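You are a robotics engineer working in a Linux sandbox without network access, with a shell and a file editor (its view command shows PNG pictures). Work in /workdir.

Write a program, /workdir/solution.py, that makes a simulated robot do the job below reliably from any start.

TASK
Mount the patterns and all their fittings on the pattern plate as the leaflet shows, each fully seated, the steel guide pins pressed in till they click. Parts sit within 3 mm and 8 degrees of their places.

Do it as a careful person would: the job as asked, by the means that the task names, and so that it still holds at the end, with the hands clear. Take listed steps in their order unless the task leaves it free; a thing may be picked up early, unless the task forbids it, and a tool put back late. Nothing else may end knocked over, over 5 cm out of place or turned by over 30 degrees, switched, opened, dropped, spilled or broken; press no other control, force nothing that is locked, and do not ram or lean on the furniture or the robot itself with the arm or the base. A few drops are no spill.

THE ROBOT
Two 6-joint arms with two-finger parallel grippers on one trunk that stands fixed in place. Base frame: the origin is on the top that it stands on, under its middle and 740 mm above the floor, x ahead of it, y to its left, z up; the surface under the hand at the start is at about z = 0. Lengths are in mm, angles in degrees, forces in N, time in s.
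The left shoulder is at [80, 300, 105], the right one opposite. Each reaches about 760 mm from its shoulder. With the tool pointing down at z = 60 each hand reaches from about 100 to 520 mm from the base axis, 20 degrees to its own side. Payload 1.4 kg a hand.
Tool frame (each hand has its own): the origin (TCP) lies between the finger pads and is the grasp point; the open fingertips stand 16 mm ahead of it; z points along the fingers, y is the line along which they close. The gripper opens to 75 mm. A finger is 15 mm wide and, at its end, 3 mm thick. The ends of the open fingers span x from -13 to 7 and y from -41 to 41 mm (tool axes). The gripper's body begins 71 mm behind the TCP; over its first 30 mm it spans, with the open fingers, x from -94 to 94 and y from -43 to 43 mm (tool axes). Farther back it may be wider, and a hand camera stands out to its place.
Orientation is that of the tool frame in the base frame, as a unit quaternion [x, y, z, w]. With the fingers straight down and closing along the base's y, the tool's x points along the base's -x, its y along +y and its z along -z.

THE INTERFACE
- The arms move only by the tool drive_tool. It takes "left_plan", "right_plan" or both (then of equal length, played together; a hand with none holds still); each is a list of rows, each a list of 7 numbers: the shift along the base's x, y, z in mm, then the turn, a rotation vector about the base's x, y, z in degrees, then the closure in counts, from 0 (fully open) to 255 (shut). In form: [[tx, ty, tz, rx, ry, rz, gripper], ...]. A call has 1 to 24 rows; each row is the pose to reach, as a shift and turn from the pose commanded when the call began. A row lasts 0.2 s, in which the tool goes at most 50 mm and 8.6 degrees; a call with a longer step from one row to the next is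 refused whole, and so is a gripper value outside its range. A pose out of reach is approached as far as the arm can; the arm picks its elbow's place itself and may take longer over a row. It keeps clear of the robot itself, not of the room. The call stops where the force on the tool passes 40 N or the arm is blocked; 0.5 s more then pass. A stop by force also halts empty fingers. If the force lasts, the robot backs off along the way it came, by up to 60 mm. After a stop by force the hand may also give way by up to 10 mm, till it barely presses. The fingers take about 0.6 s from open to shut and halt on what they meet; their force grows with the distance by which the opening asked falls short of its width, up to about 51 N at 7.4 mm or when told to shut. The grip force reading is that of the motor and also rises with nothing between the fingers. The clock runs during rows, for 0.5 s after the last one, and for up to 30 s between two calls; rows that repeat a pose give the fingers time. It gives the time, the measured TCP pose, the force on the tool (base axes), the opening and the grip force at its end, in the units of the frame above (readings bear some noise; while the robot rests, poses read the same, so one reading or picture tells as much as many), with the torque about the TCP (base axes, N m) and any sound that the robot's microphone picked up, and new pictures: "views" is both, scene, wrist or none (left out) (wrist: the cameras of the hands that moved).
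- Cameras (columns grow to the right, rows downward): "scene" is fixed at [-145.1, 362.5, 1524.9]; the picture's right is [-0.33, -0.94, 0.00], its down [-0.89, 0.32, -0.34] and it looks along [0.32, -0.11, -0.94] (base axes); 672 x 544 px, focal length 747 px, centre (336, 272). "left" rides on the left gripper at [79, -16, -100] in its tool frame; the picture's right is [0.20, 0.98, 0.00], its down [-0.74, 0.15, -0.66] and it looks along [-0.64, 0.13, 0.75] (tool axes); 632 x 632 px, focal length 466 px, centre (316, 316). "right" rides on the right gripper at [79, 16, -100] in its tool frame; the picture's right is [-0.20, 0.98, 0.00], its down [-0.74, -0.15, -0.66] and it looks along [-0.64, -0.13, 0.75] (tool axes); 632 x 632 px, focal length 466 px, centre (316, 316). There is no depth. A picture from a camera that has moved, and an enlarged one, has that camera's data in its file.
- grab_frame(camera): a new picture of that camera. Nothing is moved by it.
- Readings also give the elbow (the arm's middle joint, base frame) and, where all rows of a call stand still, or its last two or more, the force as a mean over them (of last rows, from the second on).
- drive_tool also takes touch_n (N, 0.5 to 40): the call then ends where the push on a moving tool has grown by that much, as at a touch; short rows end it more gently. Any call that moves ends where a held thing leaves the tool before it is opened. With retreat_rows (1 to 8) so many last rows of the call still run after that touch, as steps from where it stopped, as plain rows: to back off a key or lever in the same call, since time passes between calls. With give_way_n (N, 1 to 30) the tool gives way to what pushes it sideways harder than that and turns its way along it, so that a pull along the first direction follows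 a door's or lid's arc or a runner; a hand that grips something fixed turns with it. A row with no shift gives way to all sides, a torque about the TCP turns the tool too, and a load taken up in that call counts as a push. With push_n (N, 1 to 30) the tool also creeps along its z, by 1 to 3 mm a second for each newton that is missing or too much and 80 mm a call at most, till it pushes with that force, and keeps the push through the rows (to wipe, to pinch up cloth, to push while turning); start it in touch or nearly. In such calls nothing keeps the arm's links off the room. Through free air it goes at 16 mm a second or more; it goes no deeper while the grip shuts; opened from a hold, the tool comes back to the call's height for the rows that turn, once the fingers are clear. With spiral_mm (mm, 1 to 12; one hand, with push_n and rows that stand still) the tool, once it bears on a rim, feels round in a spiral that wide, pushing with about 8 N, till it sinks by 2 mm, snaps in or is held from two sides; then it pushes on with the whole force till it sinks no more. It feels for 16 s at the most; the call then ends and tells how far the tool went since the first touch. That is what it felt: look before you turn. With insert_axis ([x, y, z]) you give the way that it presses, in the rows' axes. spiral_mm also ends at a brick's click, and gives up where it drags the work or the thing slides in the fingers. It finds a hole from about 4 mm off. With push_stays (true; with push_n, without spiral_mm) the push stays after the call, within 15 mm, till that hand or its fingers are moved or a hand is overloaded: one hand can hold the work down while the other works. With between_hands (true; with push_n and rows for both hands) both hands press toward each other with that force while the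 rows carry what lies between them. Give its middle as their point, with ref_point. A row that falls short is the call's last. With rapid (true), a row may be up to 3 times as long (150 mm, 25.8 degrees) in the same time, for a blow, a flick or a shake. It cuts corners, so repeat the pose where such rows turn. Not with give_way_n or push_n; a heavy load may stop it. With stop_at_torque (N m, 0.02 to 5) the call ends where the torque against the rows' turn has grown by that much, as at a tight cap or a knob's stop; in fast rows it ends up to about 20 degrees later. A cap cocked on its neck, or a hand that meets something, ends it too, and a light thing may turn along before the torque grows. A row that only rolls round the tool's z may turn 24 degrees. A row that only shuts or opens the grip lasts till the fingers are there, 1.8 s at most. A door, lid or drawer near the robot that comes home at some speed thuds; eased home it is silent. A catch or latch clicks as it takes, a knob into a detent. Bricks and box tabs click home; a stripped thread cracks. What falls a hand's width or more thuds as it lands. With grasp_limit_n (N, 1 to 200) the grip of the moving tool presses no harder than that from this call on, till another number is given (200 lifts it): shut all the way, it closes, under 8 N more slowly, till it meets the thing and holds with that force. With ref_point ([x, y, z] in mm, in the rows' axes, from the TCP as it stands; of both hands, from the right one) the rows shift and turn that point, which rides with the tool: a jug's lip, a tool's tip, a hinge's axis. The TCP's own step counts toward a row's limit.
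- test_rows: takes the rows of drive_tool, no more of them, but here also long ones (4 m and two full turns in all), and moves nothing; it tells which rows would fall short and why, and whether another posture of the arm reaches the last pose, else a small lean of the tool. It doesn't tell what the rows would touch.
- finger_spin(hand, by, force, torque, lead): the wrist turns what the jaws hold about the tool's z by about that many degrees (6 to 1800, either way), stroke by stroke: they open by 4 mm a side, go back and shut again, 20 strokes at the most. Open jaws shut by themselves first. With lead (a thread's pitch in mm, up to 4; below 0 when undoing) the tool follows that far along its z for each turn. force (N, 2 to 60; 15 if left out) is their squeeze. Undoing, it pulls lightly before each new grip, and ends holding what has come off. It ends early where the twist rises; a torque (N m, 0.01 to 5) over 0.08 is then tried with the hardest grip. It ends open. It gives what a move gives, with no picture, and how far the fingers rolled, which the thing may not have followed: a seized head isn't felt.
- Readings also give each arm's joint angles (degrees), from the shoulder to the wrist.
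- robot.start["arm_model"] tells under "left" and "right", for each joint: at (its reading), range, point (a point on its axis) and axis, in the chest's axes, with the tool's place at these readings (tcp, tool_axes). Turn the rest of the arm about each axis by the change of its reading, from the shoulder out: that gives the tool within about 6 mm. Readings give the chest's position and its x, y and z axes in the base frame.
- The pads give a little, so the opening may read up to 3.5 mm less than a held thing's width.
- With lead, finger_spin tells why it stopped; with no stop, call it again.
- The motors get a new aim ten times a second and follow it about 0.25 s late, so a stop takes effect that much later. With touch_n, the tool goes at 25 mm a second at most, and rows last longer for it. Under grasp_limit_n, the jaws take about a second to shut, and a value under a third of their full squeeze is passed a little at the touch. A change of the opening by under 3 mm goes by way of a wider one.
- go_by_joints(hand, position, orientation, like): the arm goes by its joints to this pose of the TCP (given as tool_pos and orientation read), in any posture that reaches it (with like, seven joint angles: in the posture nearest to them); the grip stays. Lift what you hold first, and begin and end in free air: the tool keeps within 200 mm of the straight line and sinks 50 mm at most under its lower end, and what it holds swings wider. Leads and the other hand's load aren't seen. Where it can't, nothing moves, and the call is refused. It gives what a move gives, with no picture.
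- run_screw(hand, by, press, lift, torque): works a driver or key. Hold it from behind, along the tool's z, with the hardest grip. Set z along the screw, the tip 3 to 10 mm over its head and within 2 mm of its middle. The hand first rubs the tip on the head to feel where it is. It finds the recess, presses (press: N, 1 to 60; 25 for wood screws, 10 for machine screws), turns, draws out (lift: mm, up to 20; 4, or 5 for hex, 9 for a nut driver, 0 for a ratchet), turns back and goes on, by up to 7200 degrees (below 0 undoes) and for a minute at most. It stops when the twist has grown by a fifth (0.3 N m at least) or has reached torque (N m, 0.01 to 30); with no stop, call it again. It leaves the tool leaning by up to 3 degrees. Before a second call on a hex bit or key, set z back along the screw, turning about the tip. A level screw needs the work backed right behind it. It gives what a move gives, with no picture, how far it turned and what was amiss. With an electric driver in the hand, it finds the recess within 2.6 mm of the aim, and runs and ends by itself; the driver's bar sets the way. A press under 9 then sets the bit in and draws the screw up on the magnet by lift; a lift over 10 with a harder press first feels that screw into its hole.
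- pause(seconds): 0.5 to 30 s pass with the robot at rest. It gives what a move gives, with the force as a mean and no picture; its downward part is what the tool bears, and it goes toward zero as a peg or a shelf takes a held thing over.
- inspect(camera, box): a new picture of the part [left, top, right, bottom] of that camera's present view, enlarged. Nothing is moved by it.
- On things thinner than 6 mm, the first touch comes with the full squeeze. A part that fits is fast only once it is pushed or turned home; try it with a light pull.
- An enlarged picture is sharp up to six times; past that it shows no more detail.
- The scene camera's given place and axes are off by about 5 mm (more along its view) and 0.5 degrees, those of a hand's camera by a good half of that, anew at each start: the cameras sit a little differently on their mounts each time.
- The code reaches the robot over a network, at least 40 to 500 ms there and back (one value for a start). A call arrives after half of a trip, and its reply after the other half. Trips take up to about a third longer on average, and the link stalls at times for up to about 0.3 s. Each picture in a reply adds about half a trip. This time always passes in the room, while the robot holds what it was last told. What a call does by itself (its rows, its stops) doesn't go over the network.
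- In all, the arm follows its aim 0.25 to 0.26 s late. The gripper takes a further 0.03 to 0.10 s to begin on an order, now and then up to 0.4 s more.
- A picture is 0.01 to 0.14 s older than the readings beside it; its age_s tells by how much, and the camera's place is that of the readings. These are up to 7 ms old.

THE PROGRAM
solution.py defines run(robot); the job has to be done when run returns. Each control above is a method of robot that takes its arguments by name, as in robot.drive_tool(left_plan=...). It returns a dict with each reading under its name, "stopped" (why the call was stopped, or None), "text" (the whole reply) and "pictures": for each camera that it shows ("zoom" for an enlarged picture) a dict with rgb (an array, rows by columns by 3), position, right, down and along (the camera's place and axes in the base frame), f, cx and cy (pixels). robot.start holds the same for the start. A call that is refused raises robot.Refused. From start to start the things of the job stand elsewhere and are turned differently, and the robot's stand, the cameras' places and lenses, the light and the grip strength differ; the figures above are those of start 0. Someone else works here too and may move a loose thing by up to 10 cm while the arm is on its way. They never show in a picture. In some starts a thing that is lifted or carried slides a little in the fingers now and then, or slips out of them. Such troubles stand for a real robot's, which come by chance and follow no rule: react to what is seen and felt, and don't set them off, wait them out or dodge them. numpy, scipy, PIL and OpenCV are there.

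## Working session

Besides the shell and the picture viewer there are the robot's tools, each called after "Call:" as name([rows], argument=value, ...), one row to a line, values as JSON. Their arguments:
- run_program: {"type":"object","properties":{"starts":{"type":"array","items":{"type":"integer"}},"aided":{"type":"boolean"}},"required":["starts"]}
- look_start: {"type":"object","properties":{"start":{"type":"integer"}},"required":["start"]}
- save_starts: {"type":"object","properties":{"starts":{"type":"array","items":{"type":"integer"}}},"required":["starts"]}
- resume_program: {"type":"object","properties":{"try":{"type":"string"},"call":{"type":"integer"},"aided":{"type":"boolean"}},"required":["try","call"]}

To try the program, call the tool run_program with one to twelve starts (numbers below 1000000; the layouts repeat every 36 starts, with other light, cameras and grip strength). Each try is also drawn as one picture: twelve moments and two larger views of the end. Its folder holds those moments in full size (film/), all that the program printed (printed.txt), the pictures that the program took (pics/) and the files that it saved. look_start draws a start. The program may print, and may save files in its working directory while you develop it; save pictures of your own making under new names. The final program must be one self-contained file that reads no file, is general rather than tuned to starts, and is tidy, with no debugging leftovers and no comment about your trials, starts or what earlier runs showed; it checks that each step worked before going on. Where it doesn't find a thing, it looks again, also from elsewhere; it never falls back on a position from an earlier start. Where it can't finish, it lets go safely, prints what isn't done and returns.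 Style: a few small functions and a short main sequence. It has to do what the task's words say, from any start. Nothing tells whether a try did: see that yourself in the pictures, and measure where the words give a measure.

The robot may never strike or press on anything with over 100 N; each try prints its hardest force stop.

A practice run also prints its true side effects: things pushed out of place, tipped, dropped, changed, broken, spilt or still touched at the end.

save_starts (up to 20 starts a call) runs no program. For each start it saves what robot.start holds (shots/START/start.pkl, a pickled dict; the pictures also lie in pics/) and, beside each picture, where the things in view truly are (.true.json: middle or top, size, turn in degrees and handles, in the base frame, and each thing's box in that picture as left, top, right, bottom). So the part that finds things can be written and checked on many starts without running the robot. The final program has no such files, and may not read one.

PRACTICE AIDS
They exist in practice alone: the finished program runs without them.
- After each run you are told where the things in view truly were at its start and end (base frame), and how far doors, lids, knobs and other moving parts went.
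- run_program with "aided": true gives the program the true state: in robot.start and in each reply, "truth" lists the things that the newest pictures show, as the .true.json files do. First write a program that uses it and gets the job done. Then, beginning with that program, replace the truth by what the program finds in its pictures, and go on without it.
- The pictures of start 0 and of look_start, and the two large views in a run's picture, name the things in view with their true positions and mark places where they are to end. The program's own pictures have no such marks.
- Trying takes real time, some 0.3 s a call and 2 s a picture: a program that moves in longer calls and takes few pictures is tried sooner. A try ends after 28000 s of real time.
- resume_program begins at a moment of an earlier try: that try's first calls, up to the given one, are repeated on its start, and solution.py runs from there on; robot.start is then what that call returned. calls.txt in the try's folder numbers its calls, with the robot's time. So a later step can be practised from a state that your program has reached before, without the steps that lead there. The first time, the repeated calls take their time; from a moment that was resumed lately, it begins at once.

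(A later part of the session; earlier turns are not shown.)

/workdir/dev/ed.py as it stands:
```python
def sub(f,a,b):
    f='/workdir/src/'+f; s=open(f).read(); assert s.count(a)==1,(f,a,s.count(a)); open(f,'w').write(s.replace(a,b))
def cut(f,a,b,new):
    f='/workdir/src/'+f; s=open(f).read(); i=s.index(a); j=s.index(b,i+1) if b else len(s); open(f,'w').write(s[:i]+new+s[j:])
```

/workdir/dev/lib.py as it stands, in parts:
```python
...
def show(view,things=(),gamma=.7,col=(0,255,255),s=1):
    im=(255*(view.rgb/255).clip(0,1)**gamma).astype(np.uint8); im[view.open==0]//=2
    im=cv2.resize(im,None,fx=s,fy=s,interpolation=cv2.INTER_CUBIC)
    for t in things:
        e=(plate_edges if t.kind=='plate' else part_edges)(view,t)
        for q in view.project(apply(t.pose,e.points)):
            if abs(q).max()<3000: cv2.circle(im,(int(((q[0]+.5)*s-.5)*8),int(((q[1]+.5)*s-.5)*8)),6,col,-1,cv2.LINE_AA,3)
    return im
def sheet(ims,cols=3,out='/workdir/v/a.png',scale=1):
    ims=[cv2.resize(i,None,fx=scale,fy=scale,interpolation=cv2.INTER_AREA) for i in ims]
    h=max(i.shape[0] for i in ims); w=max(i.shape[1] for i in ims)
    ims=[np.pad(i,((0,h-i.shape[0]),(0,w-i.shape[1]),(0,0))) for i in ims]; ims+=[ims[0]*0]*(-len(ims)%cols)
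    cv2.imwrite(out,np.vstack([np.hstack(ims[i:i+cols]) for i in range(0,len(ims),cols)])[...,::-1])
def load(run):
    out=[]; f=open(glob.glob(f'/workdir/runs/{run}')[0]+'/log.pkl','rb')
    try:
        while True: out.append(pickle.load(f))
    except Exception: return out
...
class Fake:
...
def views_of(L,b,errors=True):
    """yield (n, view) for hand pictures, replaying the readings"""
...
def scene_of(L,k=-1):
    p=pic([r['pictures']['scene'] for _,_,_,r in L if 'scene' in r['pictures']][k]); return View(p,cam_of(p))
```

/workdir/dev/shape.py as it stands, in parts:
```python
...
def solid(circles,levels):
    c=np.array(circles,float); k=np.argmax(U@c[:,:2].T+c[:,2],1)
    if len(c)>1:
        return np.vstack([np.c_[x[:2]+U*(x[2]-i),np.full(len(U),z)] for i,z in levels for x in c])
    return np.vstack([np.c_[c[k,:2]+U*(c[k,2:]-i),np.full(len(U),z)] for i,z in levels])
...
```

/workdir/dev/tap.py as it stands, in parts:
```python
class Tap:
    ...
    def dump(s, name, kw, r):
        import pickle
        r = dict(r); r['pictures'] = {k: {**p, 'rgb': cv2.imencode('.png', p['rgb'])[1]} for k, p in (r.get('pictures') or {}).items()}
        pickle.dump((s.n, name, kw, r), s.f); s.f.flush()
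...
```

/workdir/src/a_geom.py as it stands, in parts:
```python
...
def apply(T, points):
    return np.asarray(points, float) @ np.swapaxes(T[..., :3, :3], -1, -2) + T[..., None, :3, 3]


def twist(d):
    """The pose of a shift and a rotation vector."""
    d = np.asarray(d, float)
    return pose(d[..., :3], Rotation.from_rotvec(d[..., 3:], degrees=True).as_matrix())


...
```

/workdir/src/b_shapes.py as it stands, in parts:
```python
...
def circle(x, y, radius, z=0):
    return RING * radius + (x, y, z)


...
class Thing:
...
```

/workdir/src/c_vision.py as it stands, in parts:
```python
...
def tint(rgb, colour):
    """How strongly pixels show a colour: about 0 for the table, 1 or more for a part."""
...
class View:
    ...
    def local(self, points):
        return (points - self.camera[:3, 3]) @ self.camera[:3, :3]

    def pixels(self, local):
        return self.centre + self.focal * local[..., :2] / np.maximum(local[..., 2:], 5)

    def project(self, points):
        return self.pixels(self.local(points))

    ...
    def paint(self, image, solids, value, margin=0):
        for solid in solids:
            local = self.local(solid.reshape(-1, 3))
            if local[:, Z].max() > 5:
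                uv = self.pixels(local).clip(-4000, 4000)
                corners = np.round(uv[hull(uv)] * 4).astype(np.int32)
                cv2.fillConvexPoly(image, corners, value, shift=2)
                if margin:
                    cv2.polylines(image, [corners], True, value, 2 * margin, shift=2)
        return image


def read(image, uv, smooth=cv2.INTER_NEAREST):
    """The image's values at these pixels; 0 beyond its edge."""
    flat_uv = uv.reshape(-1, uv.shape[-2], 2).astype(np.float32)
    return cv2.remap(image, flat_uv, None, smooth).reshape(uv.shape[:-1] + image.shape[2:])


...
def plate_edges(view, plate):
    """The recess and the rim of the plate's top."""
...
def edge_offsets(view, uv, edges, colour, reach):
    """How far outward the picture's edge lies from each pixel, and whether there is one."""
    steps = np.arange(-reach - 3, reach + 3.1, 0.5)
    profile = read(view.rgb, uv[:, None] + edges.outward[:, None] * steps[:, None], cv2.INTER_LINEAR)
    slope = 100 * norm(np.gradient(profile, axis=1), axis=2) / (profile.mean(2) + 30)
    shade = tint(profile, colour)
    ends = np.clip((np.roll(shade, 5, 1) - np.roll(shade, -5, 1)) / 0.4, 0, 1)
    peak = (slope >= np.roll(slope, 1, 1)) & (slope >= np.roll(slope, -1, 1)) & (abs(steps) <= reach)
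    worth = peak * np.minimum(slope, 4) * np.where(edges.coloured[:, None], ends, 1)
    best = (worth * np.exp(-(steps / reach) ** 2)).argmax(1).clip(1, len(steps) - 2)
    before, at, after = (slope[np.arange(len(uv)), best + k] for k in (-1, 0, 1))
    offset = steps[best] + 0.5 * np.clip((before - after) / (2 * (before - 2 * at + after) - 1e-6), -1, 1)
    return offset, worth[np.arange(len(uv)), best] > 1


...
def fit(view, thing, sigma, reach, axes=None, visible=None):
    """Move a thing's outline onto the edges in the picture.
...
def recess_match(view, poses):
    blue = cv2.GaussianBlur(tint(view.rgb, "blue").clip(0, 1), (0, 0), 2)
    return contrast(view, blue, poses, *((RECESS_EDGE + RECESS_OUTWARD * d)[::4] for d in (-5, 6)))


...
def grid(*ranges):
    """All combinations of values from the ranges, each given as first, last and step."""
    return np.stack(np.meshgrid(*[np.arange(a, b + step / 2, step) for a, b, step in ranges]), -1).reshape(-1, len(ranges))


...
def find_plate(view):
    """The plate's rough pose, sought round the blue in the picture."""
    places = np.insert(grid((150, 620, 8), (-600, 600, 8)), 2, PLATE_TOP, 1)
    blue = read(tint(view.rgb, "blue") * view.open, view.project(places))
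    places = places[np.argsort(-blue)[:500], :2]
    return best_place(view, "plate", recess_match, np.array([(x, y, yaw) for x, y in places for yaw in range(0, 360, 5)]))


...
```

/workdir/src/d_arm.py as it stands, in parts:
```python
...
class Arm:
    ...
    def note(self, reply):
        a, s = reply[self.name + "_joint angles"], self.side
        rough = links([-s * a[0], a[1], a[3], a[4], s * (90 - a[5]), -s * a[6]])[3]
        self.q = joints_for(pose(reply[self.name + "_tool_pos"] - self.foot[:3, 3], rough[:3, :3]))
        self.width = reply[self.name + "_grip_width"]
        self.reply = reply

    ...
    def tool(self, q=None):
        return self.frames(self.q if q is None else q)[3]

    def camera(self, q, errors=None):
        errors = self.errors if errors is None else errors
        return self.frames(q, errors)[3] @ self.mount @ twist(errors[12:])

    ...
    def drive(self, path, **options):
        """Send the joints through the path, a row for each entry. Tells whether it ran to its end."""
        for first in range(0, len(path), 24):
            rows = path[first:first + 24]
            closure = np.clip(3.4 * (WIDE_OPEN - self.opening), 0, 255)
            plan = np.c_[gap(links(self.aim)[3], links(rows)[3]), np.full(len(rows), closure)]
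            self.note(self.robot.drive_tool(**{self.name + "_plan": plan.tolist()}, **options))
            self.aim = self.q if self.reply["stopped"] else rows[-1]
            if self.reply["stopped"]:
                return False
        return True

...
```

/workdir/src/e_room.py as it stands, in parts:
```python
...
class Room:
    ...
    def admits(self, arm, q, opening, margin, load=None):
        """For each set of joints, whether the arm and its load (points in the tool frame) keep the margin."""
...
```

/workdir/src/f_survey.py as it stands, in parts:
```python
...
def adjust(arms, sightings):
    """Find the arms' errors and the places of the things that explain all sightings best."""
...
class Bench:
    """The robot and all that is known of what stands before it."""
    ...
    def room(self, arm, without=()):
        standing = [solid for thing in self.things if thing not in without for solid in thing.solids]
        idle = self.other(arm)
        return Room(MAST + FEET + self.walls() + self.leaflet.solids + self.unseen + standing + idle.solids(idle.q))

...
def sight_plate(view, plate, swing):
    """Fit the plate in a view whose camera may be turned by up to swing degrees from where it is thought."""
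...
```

```bash
cd /workdir && cat > dev/t1.py <<'E'
exec(open('/workdir/dev/lib.py').read())
L=load('013_start6'); b=Bench(Fake(L)); b.plate=find_plate(scene_of(L))
done=[]; ims=[]
for v in views_of(L,b):
    v.camera=v.arm.camera(v.q)
    if v.n<29:
        s=sight_plate(v,b.plate,11 if len(done)<4 else 5)
        if s: done.append(s); adjust(b.arms,done)
    print(v.n,v.q,v.arm.tool(v.q)[:3,3])
arm=b.arms[0]; room=b.room(arm); print(arm.errors)
for m in (25,16,8,3,2): print(m,room.admits(arm,arm.q[None],75,m))
for n,name,kw,rep in L[-4:]: print(n,name,rep.get('text','')[:600])
E
python3 dev/t1.py
```

```text
7 [-52.62   6.12  80.66  69.21  10.36 -15.27] [234.77  -1.91 211.77]
9 [-27.82 -16.21 128.08  29.62  53.14 -83.38] [226.16  29.47 212.82]
11 [ -10.19   16.96   91.67   62.23   49.5  -114.22] [412.72  78.96 193.51]
13 [  19.1   -31.85  129.2    65.61   55.85 -109.08] [279.84 203.85 240.01]
15 [ -68.02  -24.18  130.23   28.6   -11.66 -112.98] [177.32 -27.57 172.57]
18 [-81.61   5.2  108.82  54.78 -49.53  94.87] [257.04  -2.99 173.94]
20 [-104.4   -38.73  112.44   82.93  -48.97   83.06] [171.92 132.88 293.63]
22 [-84.8   11.77  73.84  80.64 -32.55 104.88] [211.95 -62.31 254.91]
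24 [-37.51 -28.12  74.33  87.85  -6.14 109.72] [256.89 209.86 399.85]
26 [-70.3  -33.32 126.73  27.89 -17.68 108.83] [245.44  24.06 268.46]
28 [-88.77 -35.23 103.73  87.48   1.67  88.14] [ 95.29 125.77 243.46]
30 [-87.39 -35.16 103.73  87.58   0.87  89.13] [101.73 126.59 243.91]
32 [-45.21 -43.17 125.61  66.39  -0.56 103.81] [233.32 176.89 189.61]
34 [-122.71  -42.08  145.93   57.3   -62.63   11.58] [130.78 132.23 148.31]
37 [-138.1   -52.09  159.08   61.62  -71.08   11.75] [131.67 149.92 123.8 ]
[ 0.02 -0.05  0.4   0.42 -0.6  -0.01 -0.   -0.2   0.39 -0.15  1.7   3.49 -1.14  0.85  0.76 -0.11 -0.11  0.06]
25 [False]
16 [False]
8 [False]
3 [False]
2 [False]
34 grab_frame taken
35 drive_tool clock: 75.8
left_tool_pos: [137.3, 150.7, 127.5]
left_orientation: [0.782, 0.188, 0.199, 0.56]
left_wrist_force: [-0.4, -0.6, 1.1]
left_wrist_torque: [0.03, 0.03, 0.01]
left_grip_width: 75.0
left_finger_force: 0.1
left_joint angles: [140.4, -63.6, 0.0, 163.1, 60.0, 161.8, -27.5]
left_elbow: [225.9, 438.0, 222.4]
left hand out of reach, approached as far as the arm can: row 6 (row 6: the arm would meet the robot's body; short by 6.0 mm and 8.0 degrees)
right_tool_pos: [131.5, -492.2, 391.4]
right_orientation: [0.494, 0.711, -0.285, 0.411]
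right_wrist_force: [-0.1, 0.1, -0.1]
right_wrist_torque:
36 drive_tool clock: 77.3
left_tool_pos: [135.4, 150.7, 127.3]
left_orientation: [0.767, 0.266, 0.188, 0.553]
left_wrist_force: [-0.7, 0.1, 0.8]
left_wrist_torque: [0.07, -0.09, 0.02]
left_grip_width: 75.0
left_finger_force: 0.1
left_joint angles: [137.2, -54.0, 0.0, 159.6, 60.2, 160.9, -14.6]
left_elbow: [200.6, 428.8, 259.1]
left hand out of reach, approached as far as the arm can: row 2 (row 2: the arm would meet the robot's body; short by 1.0 mm and 3.0 degrees)
right_tool_pos: [131.5, -492.3, 391.4]
right_orientation: [0.494, 0.711, -0.285, 0.411]
right_wrist_force: [-0.4, 0.5, -0.8]
right_wrist_torque
37 grab_frame taken
```

```bash
cd /workdir && cat > dev/t1.py <<'E'
exec(open('/workdir/dev/lib.py').read())
L=load('013_start6'); b=Bench(Fake(L))
arm=b.arms[0]
for n,name,kw,rep in L[26:]:
    if 'left_tool_pos' in rep:
        arm.note(rep); print(n,arm.q,arm.tool()[:3,3],[l for l in rep['text'].split('\n') if 'reach' in l or 'stop' in l], len(kw['left_plan']))
import collections
for s in (0,3,4,6,10,21,22):
    L=load(f'013_start{s}'); b=Bench(Fake(L))
    for n,name,kw,rep in L[1:]:
        if 'left_tool_pos' in rep:
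            w=[l for l in rep['text'].split('\n') if 'reach' in l or 'stop' in l]
            arm=b.arms['right_plan' in kw]; q0=arm.q; arm.note(rep)
            if w: print(s,n,q0,arm.q,w)
E
python3 dev/t1.py
```

```text
27 [-87.9  -35.36 103.86  87.4    2.    88.9 ] [104.4 130.4 244.9] ['left hand out of reach, approached as far as the arm can: row 9 (row 9: joint 4 at its end (1 is at the shoulder); short by 10.0 mm and 2.0 degrees)'] 10
29 [-86.35 -35.25 103.86  87.49   1.22  90.05] [111.3 131.3 245.3] ['left hand out of reach, approached as far as the arm can: row 2 (row 2: joint 4 at its end (1 is at the shoulder); short by 17.0 mm and 5.0 degrees)'] 13
31 [-44.42 -42.88 125.43  66.25  -0.06 104.5 ] [239.5 184.  189.9] [] 7
33 [-122.09  -42.99  146.32   56.56  -62.4    12.91] [135.1 133.8 151.6] ["left hand out of reach, approached as far as the arm can: row 8 (row 8: the arm would meet the robot's body; short by 20.0 mm and 6.0 degrees)"] 20
35 [-140.41  -63.69  163.12   60.11  -71.81   27.46] [137.3 150.7 127.5] ["left hand out of reach, approached as far as the arm can: row 6 (row 6: the arm would meet the robot's body; short by 6.0 mm and 8.0 degrees)"] 24
36 [-137.2   -54.03  159.6    60.22  -70.9    14.6 ] [135.4 150.7 127.3] ["left hand out of reach, approached as far as the arm can: row 2 (row 2: the arm would meet the robot's body; short by 1.0 mm and 3.0 degrees)"] 21
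6 21 [-103.22  -39.23  112.6    81.85  -48.51   84.77] [-84.4   11.67  73.88  80.45 -32.5  105.4 ] ['left hand out of reach, approached as far as the arm can: row 7 (row 7: the arm would meet the other arm; short by 12.0 mm and 1.0 degrees)']
6 23 [-84.4   11.67  73.88  80.45 -32.5  105.4 ] [-36.23 -28.04  74.35  87.49  -5.15 110.75] ['left hand out of reach, approached as far as the arm can: row 10 (row 10: joint 4 at its end (1 is at the shoulder); short by 20.0 mm and 3.0 degrees)']
6 27 [-69.46 -33.21 126.66  27.64 -17.07 109.22] [-87.9  -35.36 103.86  87.4    2.    88.9 ] ['left hand out of reach, approached as far as the arm can: row 9 (row 9: joint 4 at its end (1 is at the shoulder); short by 10.0 mm and 2.0 degrees)']
6 29 [-87.9  -35.36 103.86  87.4    2.    88.9 ] [-86.35 -35.25 103.86  87.49   1.22  90.05] ['left hand out of reach, approached as far as the arm can: row 2 (row 2: joint 4 at its end (1 is at the shoulder); short by 17.0 mm and 5.0 degrees)']
6 33 [-44.42 -42.88 125.43  66.25  -0.06 104.5 ] [-122.09  -42.99  146.32   56.56  -62.4    12.91] ["left hand out of reach, approached as far as the arm can: row 8 (row 8: the arm would meet the robot's body; short by 20.0 mm and 6.0 degrees)"]
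6 35 [-122.09  -42.99  146.32   56.56  -62.4    12.91] [-140.41  -63.69  163.12   60.11  -71.81   27.46] ["left hand out of reach, approached as far as the arm can: row 6 (row 6: the arm would meet the robot's body; short by 6.0 mm and 8.0 degrees)"]
6 36 [-140.41  -63.69  163.12   60.11  -71.81   27.46] [-137.2   -54.03  159.6    60.22  -70.9    14.6 ] ["left hand out of reach, approached as far as the arm can: row 2 (row 2: the arm would meet the robot's body; short by 1.0 mm and 3.0 degrees)"]
```

```bash
cd /workdir && cat > dev/t1.py <<'E'
exec(open('/workdir/dev/lib.py').read())
L=load('013_start22'); b=Bench(Fake(L)); b.plate=find_plate(scene_of(L))
done=[]; ims=[]
for v in views_of(L,b):
    v.camera=v.arm.camera(v.q)
    if len(ims)<10:
        swing=11 if len(done)<4 else 5
        turns = grid(*[(-swing, swing, swing / 8)] * 2, (-swing, swing, swing / 3))
        poses = v.camera @ twist(np.c_[0 * turns, turns]) @ inv(v.camera) @ b.plate.pose
        m=recess_match(v, poses)
        rough = Thing("plate", poses[m.argmax()])
        found = fit(v, rough, (20, 20, 20, 4, 4, 4), 16, rough.pose)
        print(v.n,v.q,m.max(),turns[m.argmax()],found.share,found.count)
        ims.append(show(v,[Thing('plate',found.pose)]))
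        s=sight_plate(v,b.plate,swing)
        if s: done.append(s); adjust(b.arms,done)
sheet(ims,5,scale=.5)
E
python3 dev/t1.py
```

```text
7 [-70.59  15.64  70.52  68.66 -14.26 -47.4 ] 0.45932925 [ 0.    1.38 -3.67] 0.4608208955223881 403
9 [-56.76 -10.2  119.81  19.51  11.49 -89.91] 0.36482185 [ 0.  0. -0.] 0.4957805907172996 359
11 [-12.36 -29.57 134.86  28.76  63.2  -91.82] 0.48550096 [ 0.  0. -0.] 0.47761194029850745 443
13 [ -12.7    28.22   78.4    58.19   62.22 -107.15] 0.41763738 [ 0.    1.38 -3.67] 0.4635108481262327 361
15 [-32.06  39.75  55.15  78.84  53.77   2.79] 0.4478475 [ 0.    0.   -3.67] 0.6997971602434077 393
17 [-28.14  -7.38 100.09  69.07  38.53   3.74] 0.34188303 [ 0.  0. -0.] 0.4564393939393939 423
19 [-58.17  -3.41 109.99  32.26   0.29 106.4 ] 0.44774207 [ 0.    1.38 -0.  ] 0.49183673469387756 343
21 [-80.55  10.99  66.65  73.3  -35.2   91.86] 0.44488502 [ 0.  0. -0.] 0.4933078393881453 430
23 [-50.69  37.09  39.1   81.36  14.52 108.9 ] 0.5062108 [ 0.  0. -0.] 0.5572354211663066 326
25 [-100.05  -37.45  126.03   67.78  -46.53   93.37] 0.38305545 [ 0.   -1.38 -0.  ] 0.47388059701492535 434
```

View /workdir/v/a.png

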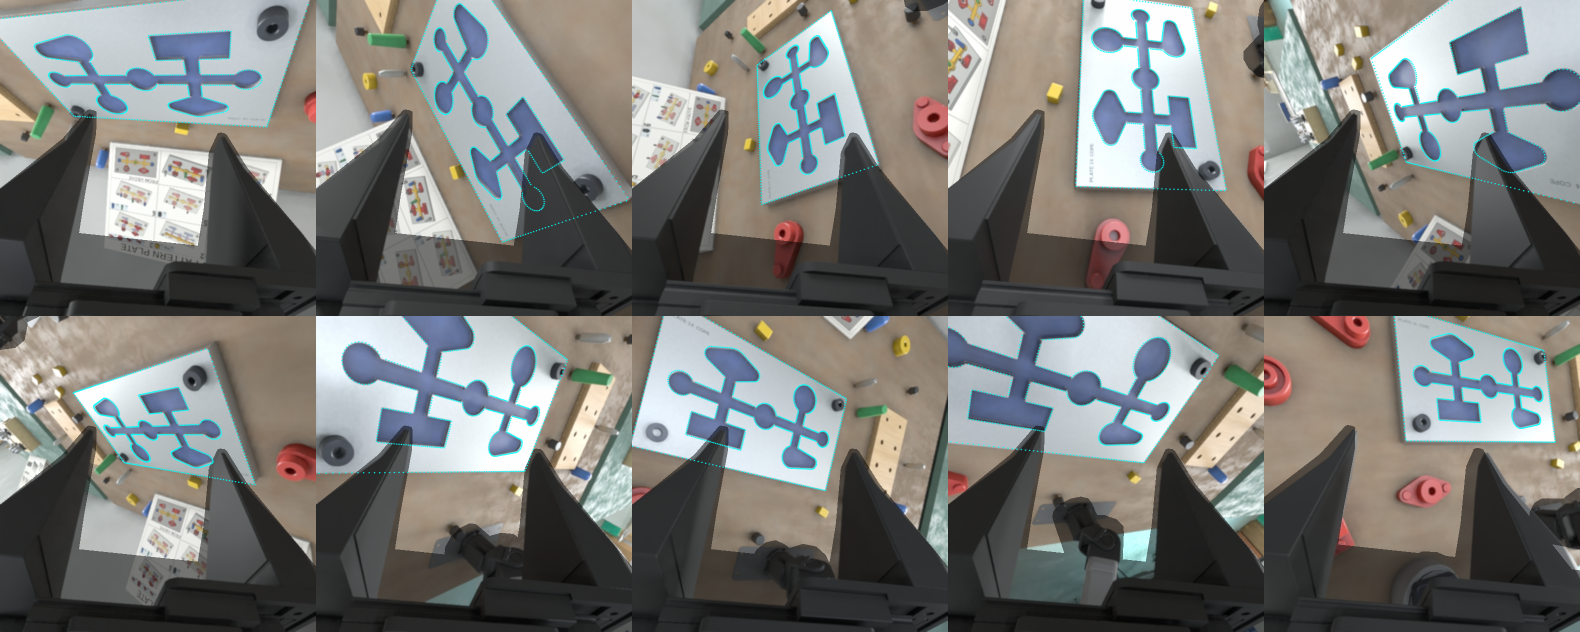

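```bash
cd /workdir && cat > dev/t1.py <<'E'
exec(open('/workdir/dev/lib.py').read())
L=load('013_start22'); b=Bench(Fake(L)); b.plate=find_plate(scene_of(L))
ims=[]
for v in views_of(L,b):
    if v.n not in (7,19): continue
    swing=11
    turns = grid(*[(-swing, swing, swing / 8)] * 2, (-swing, swing, swing / 3))
    poses = v.camera @ twist(np.c_[0 * turns, turns]) @ inv(v.camera) @ b.plate.pose
    m=recess_match(v, poses)
    rough = Thing("plate", poses[m.argmax()])
    found = fit(v, rough, (20, 20, 20, 4, 4, 4), 16, rough.pose)
    t=Thing('plate',found.pose); e=plate_edges(v,t); uv=v.project(apply(t.pose,e.points))
    off,f=edge_offsets(v,uv,e,'blue',3)
    im=show(v,[],s=2)
    for p,o,k in zip(uv,off,f):
        if abs(p).max()<2000: cv2.circle(im,(int(p[0]*2),int(p[1]*2)),1,(255,0,0) if not k else (0,255,0) if abs(o)<1 else (255,255,0),-1)
    ims.append(im[:640])
    print(tint(v.rgb,'blue')[100,100:500:10])
sheet(ims,1)
E
python3 dev/t1.py
```

```text
[1.39 1.46 1.45 1.38 1.38 1.41 1.35 1.38 1.17 0.36 0.36 0.37 0.36 0.36 0.37 0.36 0.36 0.37 0.37 0.37 0.36 1.03 1.45 1.47 1.49 1.46 1.48 1.49 1.48 1.48 1.52 1.44 1.46 1.48 1.49 1.41 0.54 0.38 0.38
 0.36]
[1.25 1.26 1.13 1.09 1.11 1.08 1.04 0.74 0.4  0.4  0.39 0.39 1.28 1.31 0.79 0.37 0.38 0.37 0.36 0.37 0.36 0.35 0.34 0.34 0.34 0.34 0.33 0.33 0.34 0.44 1.16 1.21 1.3  1.19 0.34 0.35 0.35 0.34 0.5
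 0.35]
```

View /workdir/v/a.png

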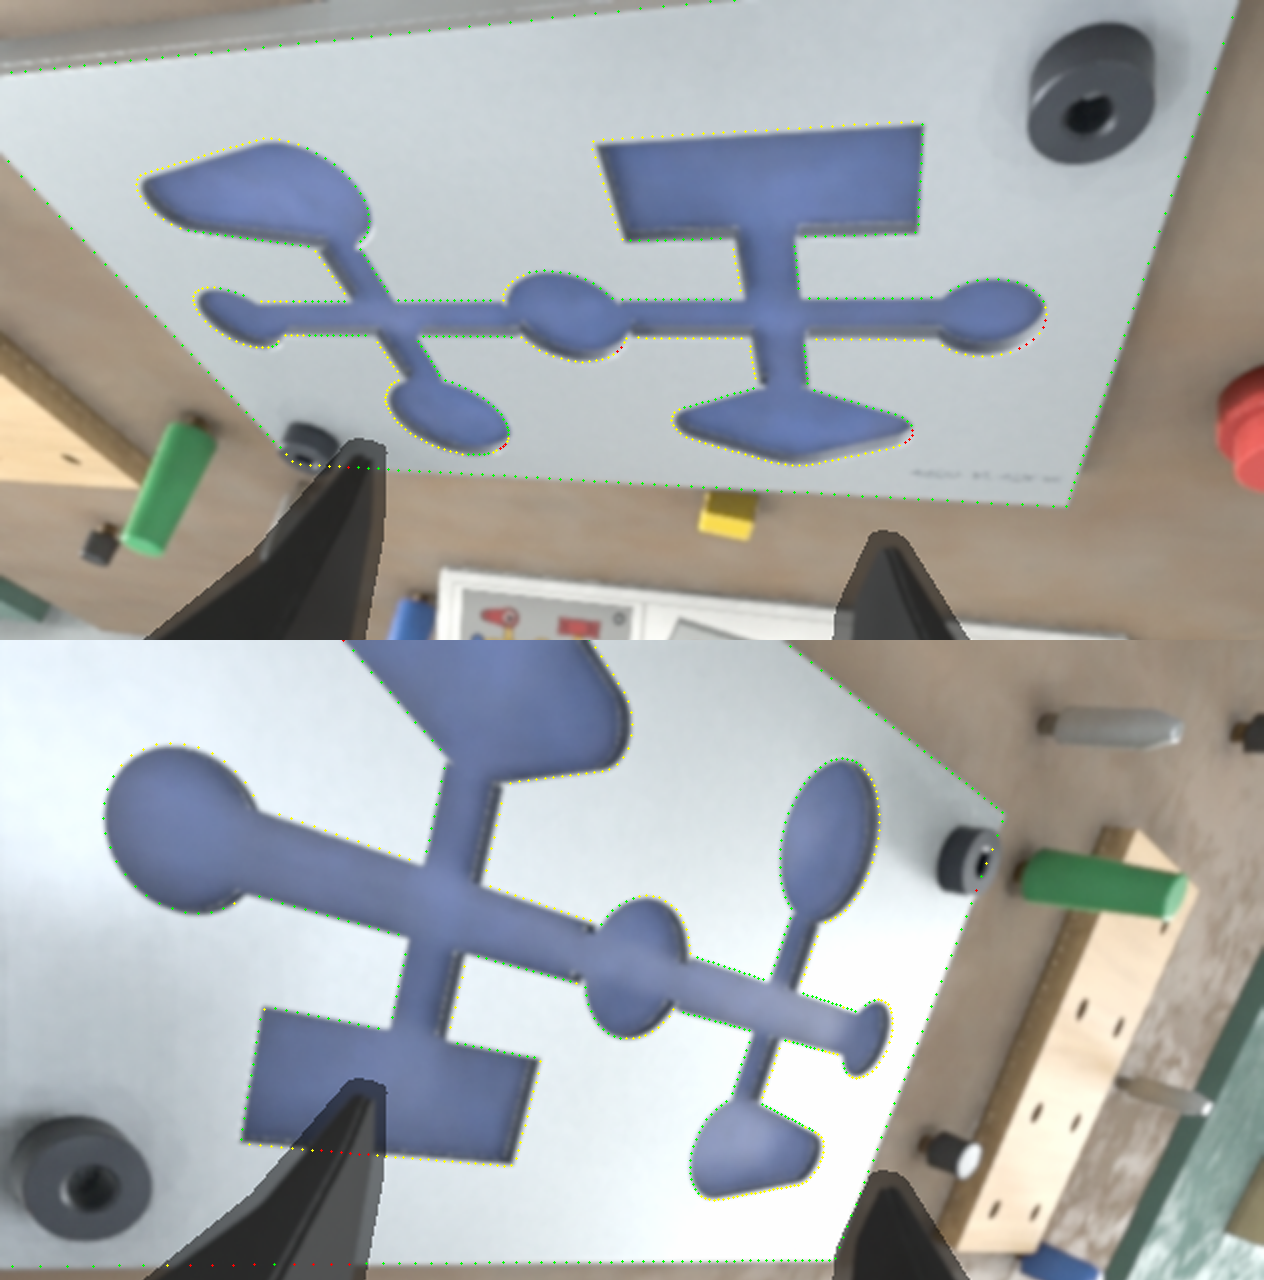

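```bash
cd /workdir && cat > dev/t1.py <<'E'
exec(open('/workdir/dev/lib.py').read())
old=edge_offsets
def raw(view, uv, edges, colour, reach):
    steps = np.arange(-reach - 3, reach + 3.1, 0.5)
    profile = read(view.rgb, uv[:, None] + edges.outward[:, None] * steps[:, None], cv2.INTER_LINEAR)
    slope = 100 * norm(np.gradient(profile, axis=1), axis=2) / (profile.mean((1,2))[:,None] + 30)
    shade = tint(profile, colour)
    ends = np.clip((np.roll(shade, 5, 1) - np.roll(shade, -5, 1)) / 0.4, 0, 1)
    peak = (slope >= np.roll(slope, 1, 1)) & (slope >= np.roll(slope, -1, 1)) & (abs(steps) <= reach)
    worth = peak * np.minimum(slope, 4) * np.where(edges.coloured[:, None], ends, 1)
    best = (worth * np.exp(-(steps / reach) ** 2)).argmax(1).clip(1, len(steps) - 2)
    before, at, after = (slope[np.arange(len(uv)), best + k] for k in (-1, 0, 1))
    offset = steps[best] + 0.5 * np.clip((before - after) / (2 * (before - 2 * at + after) - 1e-6), -1, 1)
    return offset, worth[np.arange(len(uv)), best] > 1
for s in (0,3,10,21,22,6):
  L=load(f'013_start{s}'); b=Bench(Fake(L)); b.plate=find_plate(scene_of(L))
  cnt={}
  res={}
  for v in views_of(L,b):
    cnt[v.arm.name]=cnt.get(v.arm.name,0)+1
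    if cnt[v.arm.name]>10: continue
    swing=11
    turns = grid(*[(-swing, swing, swing / 8)] * 2, (-swing, swing, swing / 3))
    poses = v.camera @ twist(np.c_[0 * turns, turns]) @ inv(v.camera) @ b.plate.pose
    rough = Thing("plate", poses[recess_match(v, poses).argmax()])
    for name,fn in (('old',old),('raw',raw)):
        edge_offsets=fn
        found = fit(v, rough, (20, 20, 20, 4, 4, 4), 16, rough.pose)
        t=Thing('plate',found.pose); e=plate_edges(v,t); P=apply(t.pose,e.points); uv=v.project(P)
        off,f=fn(v,uv,e,'blue',3); ok=f&(read(v.open,uv)>0)
        d=v.local(P)[:,2]/v.focal
        res.setdefault((v.arm.name,name),[]).append([found.share,np.mean(off[ok&e.coloured]),np.mean((off*d)[ok&e.coloured]),np.std(off[ok&e.coloured]),np.median(off[ok&~e.coloured])])
  for k,r in res.items(): print(s,k,np.median(r,0),np.min(r,0)[0].round(2))
E
python3 dev/t1.py
```

```text
0 ('left', 'old') [0.91  nan  nan  nan  nan] 0.0
0 ('left', 'raw') [0.96  nan  nan  nan  nan] 0.0
0 ('right', 'old') [ 0.99 -0.34 -0.31  0.28  0.15] 0.93
0 ('right', 'raw') [ 1.   -0.12 -0.12  0.27  0.07] 0.97
3 ('left', 'old') [0.93  nan  nan  nan  nan] 0.0
3 ('left', 'raw') [0.94  nan  nan  nan  nan] 0.0
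3 ('right', 'old') [0.83  nan  nan  nan  nan] 0.0
3 ('right', 'raw') [0.99  nan  nan  nan  nan] 0.0
10 ('left', 'old') [0.89  nan  nan  nan  nan] 0.0
10 ('left', 'raw') [0.97  nan  nan  nan  nan] 0.0
10 ('right', 'old') [ 0.73 -0.72 -0.71  0.44  0.09] 0.62
10 ('right', 'raw') [ 0.98 -0.38 -0.37  0.29  0.16] 0.97
21 ('left', 'old') [ 0.93 -0.4  -0.28  0.36  0.14] 0.79
21 ('left', 'raw') [ 0.98 -0.12 -0.1   0.35  0.07] 0.85
21 ('right', 'old') [0.88  nan  nan  nan  nan] 0.0
21 ('right', 'raw') [0.92  nan  nan  nan  nan] 0.0
22 ('left', 'old') [ 0.49 -1.06 -0.85  0.79  0.06] 0.46
22 ('left', 'raw') [ 0.82 -0.64 -0.51  0.44  0.12] 0.72
22 ('right', 'old') [ 0.8  -0.4  -0.26  0.84  0.26] 0.47
22 ('right', 'raw') [ 0.85 -0.19 -0.12  0.49  0.02] 0.6
6 ('left', 'old') [ 0.71 -0.71 -0.54  0.49  0.18] 0.67
6 ('left', 'raw') [ 0.98 -0.34 -0.3   0.32  0.15] 0.91
numpy/_core/fromnumeric.py:3860: RuntimeWarning: Mean of empty slice.
  return _methods._mean(a, axis=axis, dtype=dtype,
numpy/_core/_methods.py:144: RuntimeWarning: invalid value encountered in scalar divide
  ret = ret.dtype.type(ret / rcount)
numpy/_core/_methods.py:222: RuntimeWarning: Degrees of freedom <= 0 for slice
  ret = _var(a, axis=axis, dtype=dtype, out=out, ddof=ddof,
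numpy/_core/_methods.py:180: RuntimeWarning: invalid value encountered in divide
  arrmean = um.true_divide(arrmean, div, out=arrmean,
numpy/_core/_methods.py:214: RuntimeWarning: invalid value encountered in scalar divide
  ret = ret.dtype.type(ret / rcount)
```

```bash
cd /workdir && cat > dev/t1.py <<'E'
exec(open('/workdir/dev/lib.py').read())
def mk(g):
  def raw(view, uv, edges, colour, reach):
    steps = np.arange(-reach - 3, reach + 3.1, 0.5)
    profile = read(view.rgb, uv[:, None] + edges.outward[:, None] * steps[:, None], cv2.INTER_LINEAR)
    light=(profile+30)**g
    slope = 100/g * norm(np.gradient(light, axis=1), axis=2) / (light.mean((1,2))[:,None])
    shade = tint(profile, colour)
    ends = np.clip((np.roll(shade, 5, 1) - np.roll(shade, -5, 1)) / 0.4, 0, 1)
    peak = (slope >= np.roll(slope, 1, 1)) & (slope >= np.roll(slope, -1, 1)) & (abs(steps) <= reach)
    worth = peak * np.minimum(slope, 4) * np.where(edges.coloured[:, None], ends, 1)
    best = (worth * np.exp(-(steps / reach) ** 2)).argmax(1).clip(1, len(steps) - 2)
    before, at, after = (slope[np.arange(len(uv)), best + k] for k in (-1, 0, 1))
    offset = steps[best] + 0.5 * np.clip((before - after) / (2 * (before - 2 * at + after) - 1e-6), -1, 1)
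    return offset, worth[np.arange(len(uv)), best] > 1
  return raw
for s in (0,3,10,21,22,6):
  L=load(f'013_start{s}'); b=Bench(Fake(L)); b.plate=find_plate(scene_of(L))
  cnt={}
  res={}
  for v in views_of(L,b):
    cnt[v.arm.name]=cnt.get(v.arm.name,0)+1
    if cnt[v.arm.name]>7: continue
    swing=11
    turns = grid(*[(-swing, swing, swing / 8)] * 2, (-swing, swing, swing / 3))
    poses = v.camera @ twist(np.c_[0 * turns, turns]) @ inv(v.camera) @ b.plate.pose
    rough = Thing("plate", poses[recess_match(v, poses).argmax()])
    for name in (1,1.6,2.4):
        edge_offsets=fn=mk(name)
        found = fit(v, rough, (20, 20, 20, 4, 4, 4), 16, rough.pose)
        t=Thing('plate',found.pose); e=plate_edges(v,t); P=apply(t.pose,e.points); uv=v.project(P)
        off,f=fn(v,uv,e,'blue',3); ok=f&(read(v.open,uv)>0)
        d=v.local(P)[:,2]/v.focal
        res.setdefault((v.arm.name,name),[]).append([found.share,np.mean(off[ok&e.coloured]),np.mean((off*d)[ok&e.coloured]),np.std(off[ok&e.coloured]),np.median(off[ok&~e.coloured])])
  for k,r in res.items(): print(s,k,np.nanmedian(r,0),np.min(r,0)[0].round(2))
E
python3 dev/t1.py 2>/dev/null
```

```text
0 ('left', 1) [ 0.96 -0.21 -0.16  0.36  0.08] 0.0
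0 ('left', 1.6) [ 0.97 -0.07 -0.06  0.35  0.04] 0.0
0 ('left', 2.4) [ 0.98  0.08  0.05  0.35 -0.01] 0.0
0 ('right', 1) [ 1.   -0.12 -0.11  0.27  0.05] 0.97
0 ('right', 1.6) [ 1.   -0.01 -0.01  0.28  0.  ] 0.99
0 ('right', 2.4) [ 1.    0.1   0.08  0.28 -0.04] 0.97
3 ('left', 1) [ 0.94 -0.08 -0.05  0.4  -0.02] 0.0
3 ('left', 1.6) [ 0.96  0.07  0.04  0.39 -0.1 ] 0.0
3 ('left', 2.4) [ 0.95  0.24  0.13  0.39 -0.11] 0.0
3 ('right', 1) [ 0.99 -0.27 -0.23  0.31  0.13] 0.0
3 ('right', 1.6) [ 1.   -0.12 -0.1   0.32  0.09] 0.0
3 ('right', 2.4) [0.99 0.05 0.03 0.31 0.01] 0.0
10 ('left', 1) [ 0.99 -0.18 -0.11  0.33  0.11] 0.0
10 ('left', 1.6) [ 0.99 -0.02 -0.01  0.33  0.  ] 0.0
10 ('left', 2.4) [ 0.97  0.14  0.08  0.35 -0.06] 0.0
10 ('right', 1) [ 0.98 -0.36 -0.37  0.28  0.17] 0.97
10 ('right', 1.6) [ 1.   -0.17 -0.18  0.25  0.15] 0.99
10 ('right', 2.4) [1.   0.01 0.   0.25 0.03] 0.98
21 ('left', 1) [ 0.99 -0.13 -0.1   0.33  0.08] 0.86
21 ('left', 1.6) [ 0.99 -0.02 -0.02  0.34  0.02] 0.97
21 ('left', 2.4) [ 0.99  0.12  0.09  0.34 -0.04] 0.95
21 ('right', 1) [ 0.91 -0.15 -0.12  0.43  0.1 ] 0.0
21 ('right', 1.6) [ 0.97 -0.04 -0.03  0.42  0.03] 0.0
21 ('right', 2.4) [ 0.94  0.1   0.06  0.42 -0.02] 0.0
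22 ('left', 1) [ 0.79 -0.64 -0.52  0.46  0.12] 0.72
22 ('left', 1.6) [ 0.94 -0.38 -0.33  0.41  0.15] 0.88
22 ('left', 2.4) [ 0.96 -0.14 -0.14  0.38  0.07] 0.92
22 ('right', 1) [ 0.87 -0.19 -0.12  0.46  0.04] 0.82
22 ('right', 1.6) [ 0.91 -0.08 -0.05  0.47 -0.02] 0.86
22 ('right', 2.4) [ 0.91  0.05  0.04  0.46 -0.06] 0.87
6 ('left', 1) [ 0.99 -0.36 -0.32  0.31  0.13] 0.91
6 ('left', 1.6) [ 1.   -0.18 -0.17  0.3   0.09] 0.91
6 ('left', 2.4) [1.   0.   0.   0.3  0.02] 0.95
```

```bash
cd /workdir && cat > dev/t1.py <<'E'
exec(open('/workdir/dev/ed.py').read())
sub('c_vision.py','''    slope = 100 * norm(np.gradient(profile, axis=1), axis=2) / (profile.mean(2) + 30)
''','''    light = (profile + 30) ** 2.3
    slope = 43 * norm(np.gradient(light, axis=1), axis=2) / light.mean((1, 2))[:, None]
''')
exec(open('/workdir/dev/lib.py').read())
ims=[]
for s in (0,3,10,21):
  L=load(f'013_start{s}'); b=Bench(Fake(L)); b.plate=find_plate(scene_of(L))
  for v in views_of(L,b):
    if v.open.mean()<0.45: ims.append(show(v)); print(s,v.n,v.q,v.open.mean())
sheet(ims[:15],5,scale=.5)
E
python3 dev/t1.py 2>/dev/null
```

```text
0 12 [-18.38 -14.77 100.59  79.7   -1.75  16.  ] 0.0
0 80 [ 23.61 -33.43 119.49  78.3  -10.3    0.37] 0.0
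3 13 [-19.46 -36.46 116.42  77.33  10.44  -0.29] 0.0
3 56 [ 45.31  -4.12  84.48  75.74 -29.66   4.54] 0.0
10 17 [-33.3  -11.46 109.42  69.4  -13.97   6.7 ] 0.0
10 48 [-66.94 -37.39 112.58  78.69  24.33 -69.29] 0.43461584681941995
21 52 [-81.85 -34.1  109.32  74.31   7.32 -75.32] 0.4487712305720237
21 64 [ 60.27 -38.39 123.16  77.67  18.16  -5.7 ] 0.0
```

View /workdir/v/a.png

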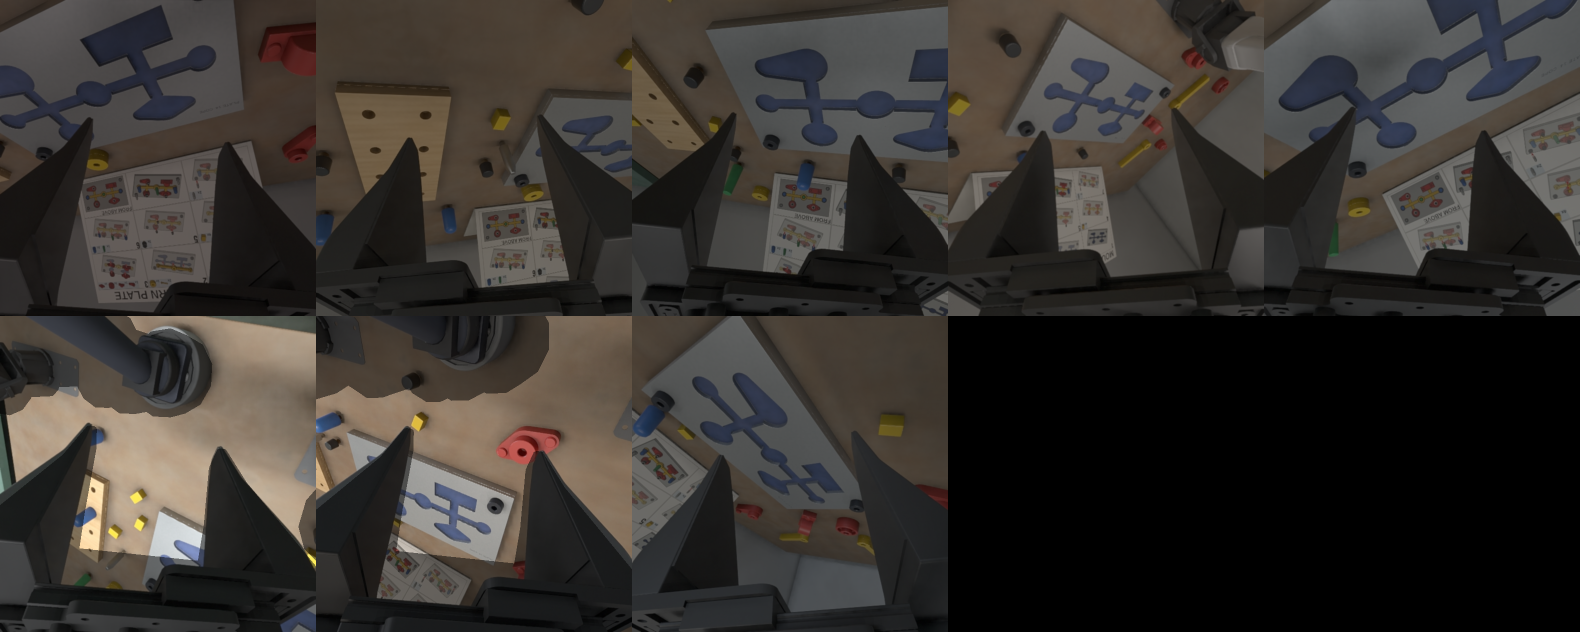

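```bash
cd /workdir && cat > dev/t1.py <<'E'
exec(open('/workdir/dev/ed.py').read())
sub('c_vision.py','''            local = self.local(solid.reshape(-1, 3))
            if local[:, Z].max() > 5:
                uv = self.pixels(local).clip(-4000, 4000)
''','''            local = self.local(solid.reshape(-1, 3))
            ahead, behind = local[local[:, Z] > 20], local[local[:, Z] <= 20, None]
            if len(ahead):
                cut = ahead + (behind - ahead) * (20 - ahead[:, Z:]) / (behind - ahead)[..., Z:]
                uv = self.pixels(np.vstack([ahead, *cut])).clip(-8000, 8000)
''')
sub('d_arm.py','''            self.aim = self.q if self.reply["stopped"] else rows[-1]
            if self.reply["stopped"]:
                return False
''','''            if self.reply["stopped"] or "out of reach" in self.reply["text"]:
                self.aim = self.q
                return False
            self.aim = rows[-1]
''')
E
python3 dev/t1.py
cat > dev/cache.py <<'E'
exec(open('/workdir/dev/lib.py').read())
for s in (0,3,10,21,22,6):
    L=load(f'013_start{s}'); b=Bench(Fake(L)); b.plate=find_plate(scene_of(L))
    cnt={}; done=[]
    for v in views_of(L,b):
        cnt[v.arm.name]=k=cnt.get(v.arm.name,0)+1
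        if k>10: continue
        x=sight_plate(v,b.plate,11 if k<5 else 5)
        if x: done.append(x); sol=adjust(b.arms,done)
    r=sol.fun[:6*len(done)].reshape(-1,6)
    print(s,len(done),r.std(0),abs(r).max(1).round(0))
    print(b.arms[0].errors,'\n',b.arms[1].errors)
    pickle.dump(([a.errors for a in b.arms],b.plate.pose),open(f'runs/013_start{s}/cal.pkl','wb'))
E
python3 dev/cache.py
cat >> dev/lib.py <<'E'
def survey_of(run):
    L=load(run); b=Bench(Fake(L)); e,P=pickle.load(open(f'/workdir/runs/{run}/cal.pkl','rb'))
    for a,x in zip(b.arms,e): a.errors=x
    b.plate=Thing('plate',P); return b,list(views_of(L,b))
def truth_of(s):
    out={}
    for f in glob.glob(f'/workdir/shots/{s}/pics/*.true.json'):
        for t in json.load(open(f))['things']: out[t['name'],tuple(t['centre'])]=t
    return list(out.values())
E
```

```text
0 20 [1.38 1.39 1.18 0.92 1.23 1.09] [3. 4. 1. 1. 4. 3. 1. 1. 1. 2. 3. 2. 2. 2. 1. 2. 1. 1. 2. 1.]
[-1.75  2.77  0.57  0.57 -0.79 -0.52 -0.   -0.15  0.75 -3.54  2.06 -1.09 -0.65 -3.1   5.51  0.13 -0.03 -0.  ] 
 [ 1.75 -2.78 -1.74 -0.28 -0.18 -0.63 -0.   -0.01 -0.06  1.31  1.56  2.52  0.24 -0.46 -3.1  -0.01 -0.06 -0.02]
3 20 [3.11 3.5  6.21 1.39 2.03 1.25] [ 2.  2.  1.  1.  1.  1.  1.  3.  2.  6.  4.  3.  3.  3.  2. 27.  3.  2.  4.  6.]
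[ 5.11 -1.34 -7.07  0.14 -1.43  2.4   0.    0.93 -0.17  4.84  1.65  0.97 -4.19  2.06 -7.42 -0.24 -0.11  0.19] 
 [-5.11  1.28  0.88 -0.18 -0.64  1.09  0.    0.03  0.66 -1.63 -0.98 -2.15  0.51  3.46 -1.27 -0.14 -0.31 -0.35]
10 20 [1.14 1.61 0.8  0.61 0.89 1.1 ] [1. 1. 1. 1. 1. 3. 2. 2. 2. 2. 2. 1. 4. 2. 1. 1. 3. 2. 1. 1.]
[-1.02  0.08 -1.64  0.16 -0.58 -0.39 -0.    0.2  -0.21 -0.74 -1.1   0.57  0.9   2.88 -1.43 -0.34  0.28  0.18] 
 [ 1.03 -0.09 -0.45 -0.4  -0.76 -0.29 -0.    0.21  0.23 -1.02 -1.04 -1.72 -0.97  2.15 -2.    0.01 -0.04  0.  ]
21 20 [1.27 1.29 0.75 0.62 0.88 1.13] [2. 2. 4. 2. 2. 1. 2. 1. 4. 1. 2. 2. 2. 1. 2. 2. 1. 2. 2. 1.]
[ 3.15  0.96 -4.37  0.28 -1.27  1.1   0.    1.15 -0.29  4.65 -1.19 -2.43 -0.16  1.5   2.18  0.04 -0.09 -0.13] 
 [-3.15 -0.96 -2.01 -0.38 -0.73  0.98  0.    0.45 -0.58 -0.16 -1.34 -5.82  1.37 -2.08  2.25  0.03  0.14 -0.09]
22 20 [1.39 1.59 2.01 1.77 1.06 1.32] [1. 3. 3. 1. 4. 1. 2. 1. 2. 1. 2. 2. 2. 2. 2. 8. 4. 2. 1. 2.]
[-0.31 -0.32  2.45  0.41 -0.94 -0.25 -0.    0.35  0.7  -0.47 -1.08  1.96  0.67 -0.09  0.46  0.19  0.07  0.05] 
 [ 0.29  0.33 -3.92 -0.23 -0.48  0.05  0.    0.27 -0.44  0.59 -0.44 -3.02 -1.15 -1.77 -2.85  0.28 -0.07 -0.05]
6 10 [1.45 1.33 1.09 0.46 0.75 0.92] [2. 2. 1. 1. 1. 2. 1. 3. 2. 2.]
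[ 0.04 -0.07  0.11  0.35 -0.59 -0.01 -0.    0.04  0.06 -0.02  1.7   3.54 -1.12 -0.17  0.84 -0.2  -0.09  0.08] 
 [ 0. -0. -0.  0. -0.  0. -0.  0.  0. -0.  0.  0.  0. -0. -0.  0.  0. -0.]
```

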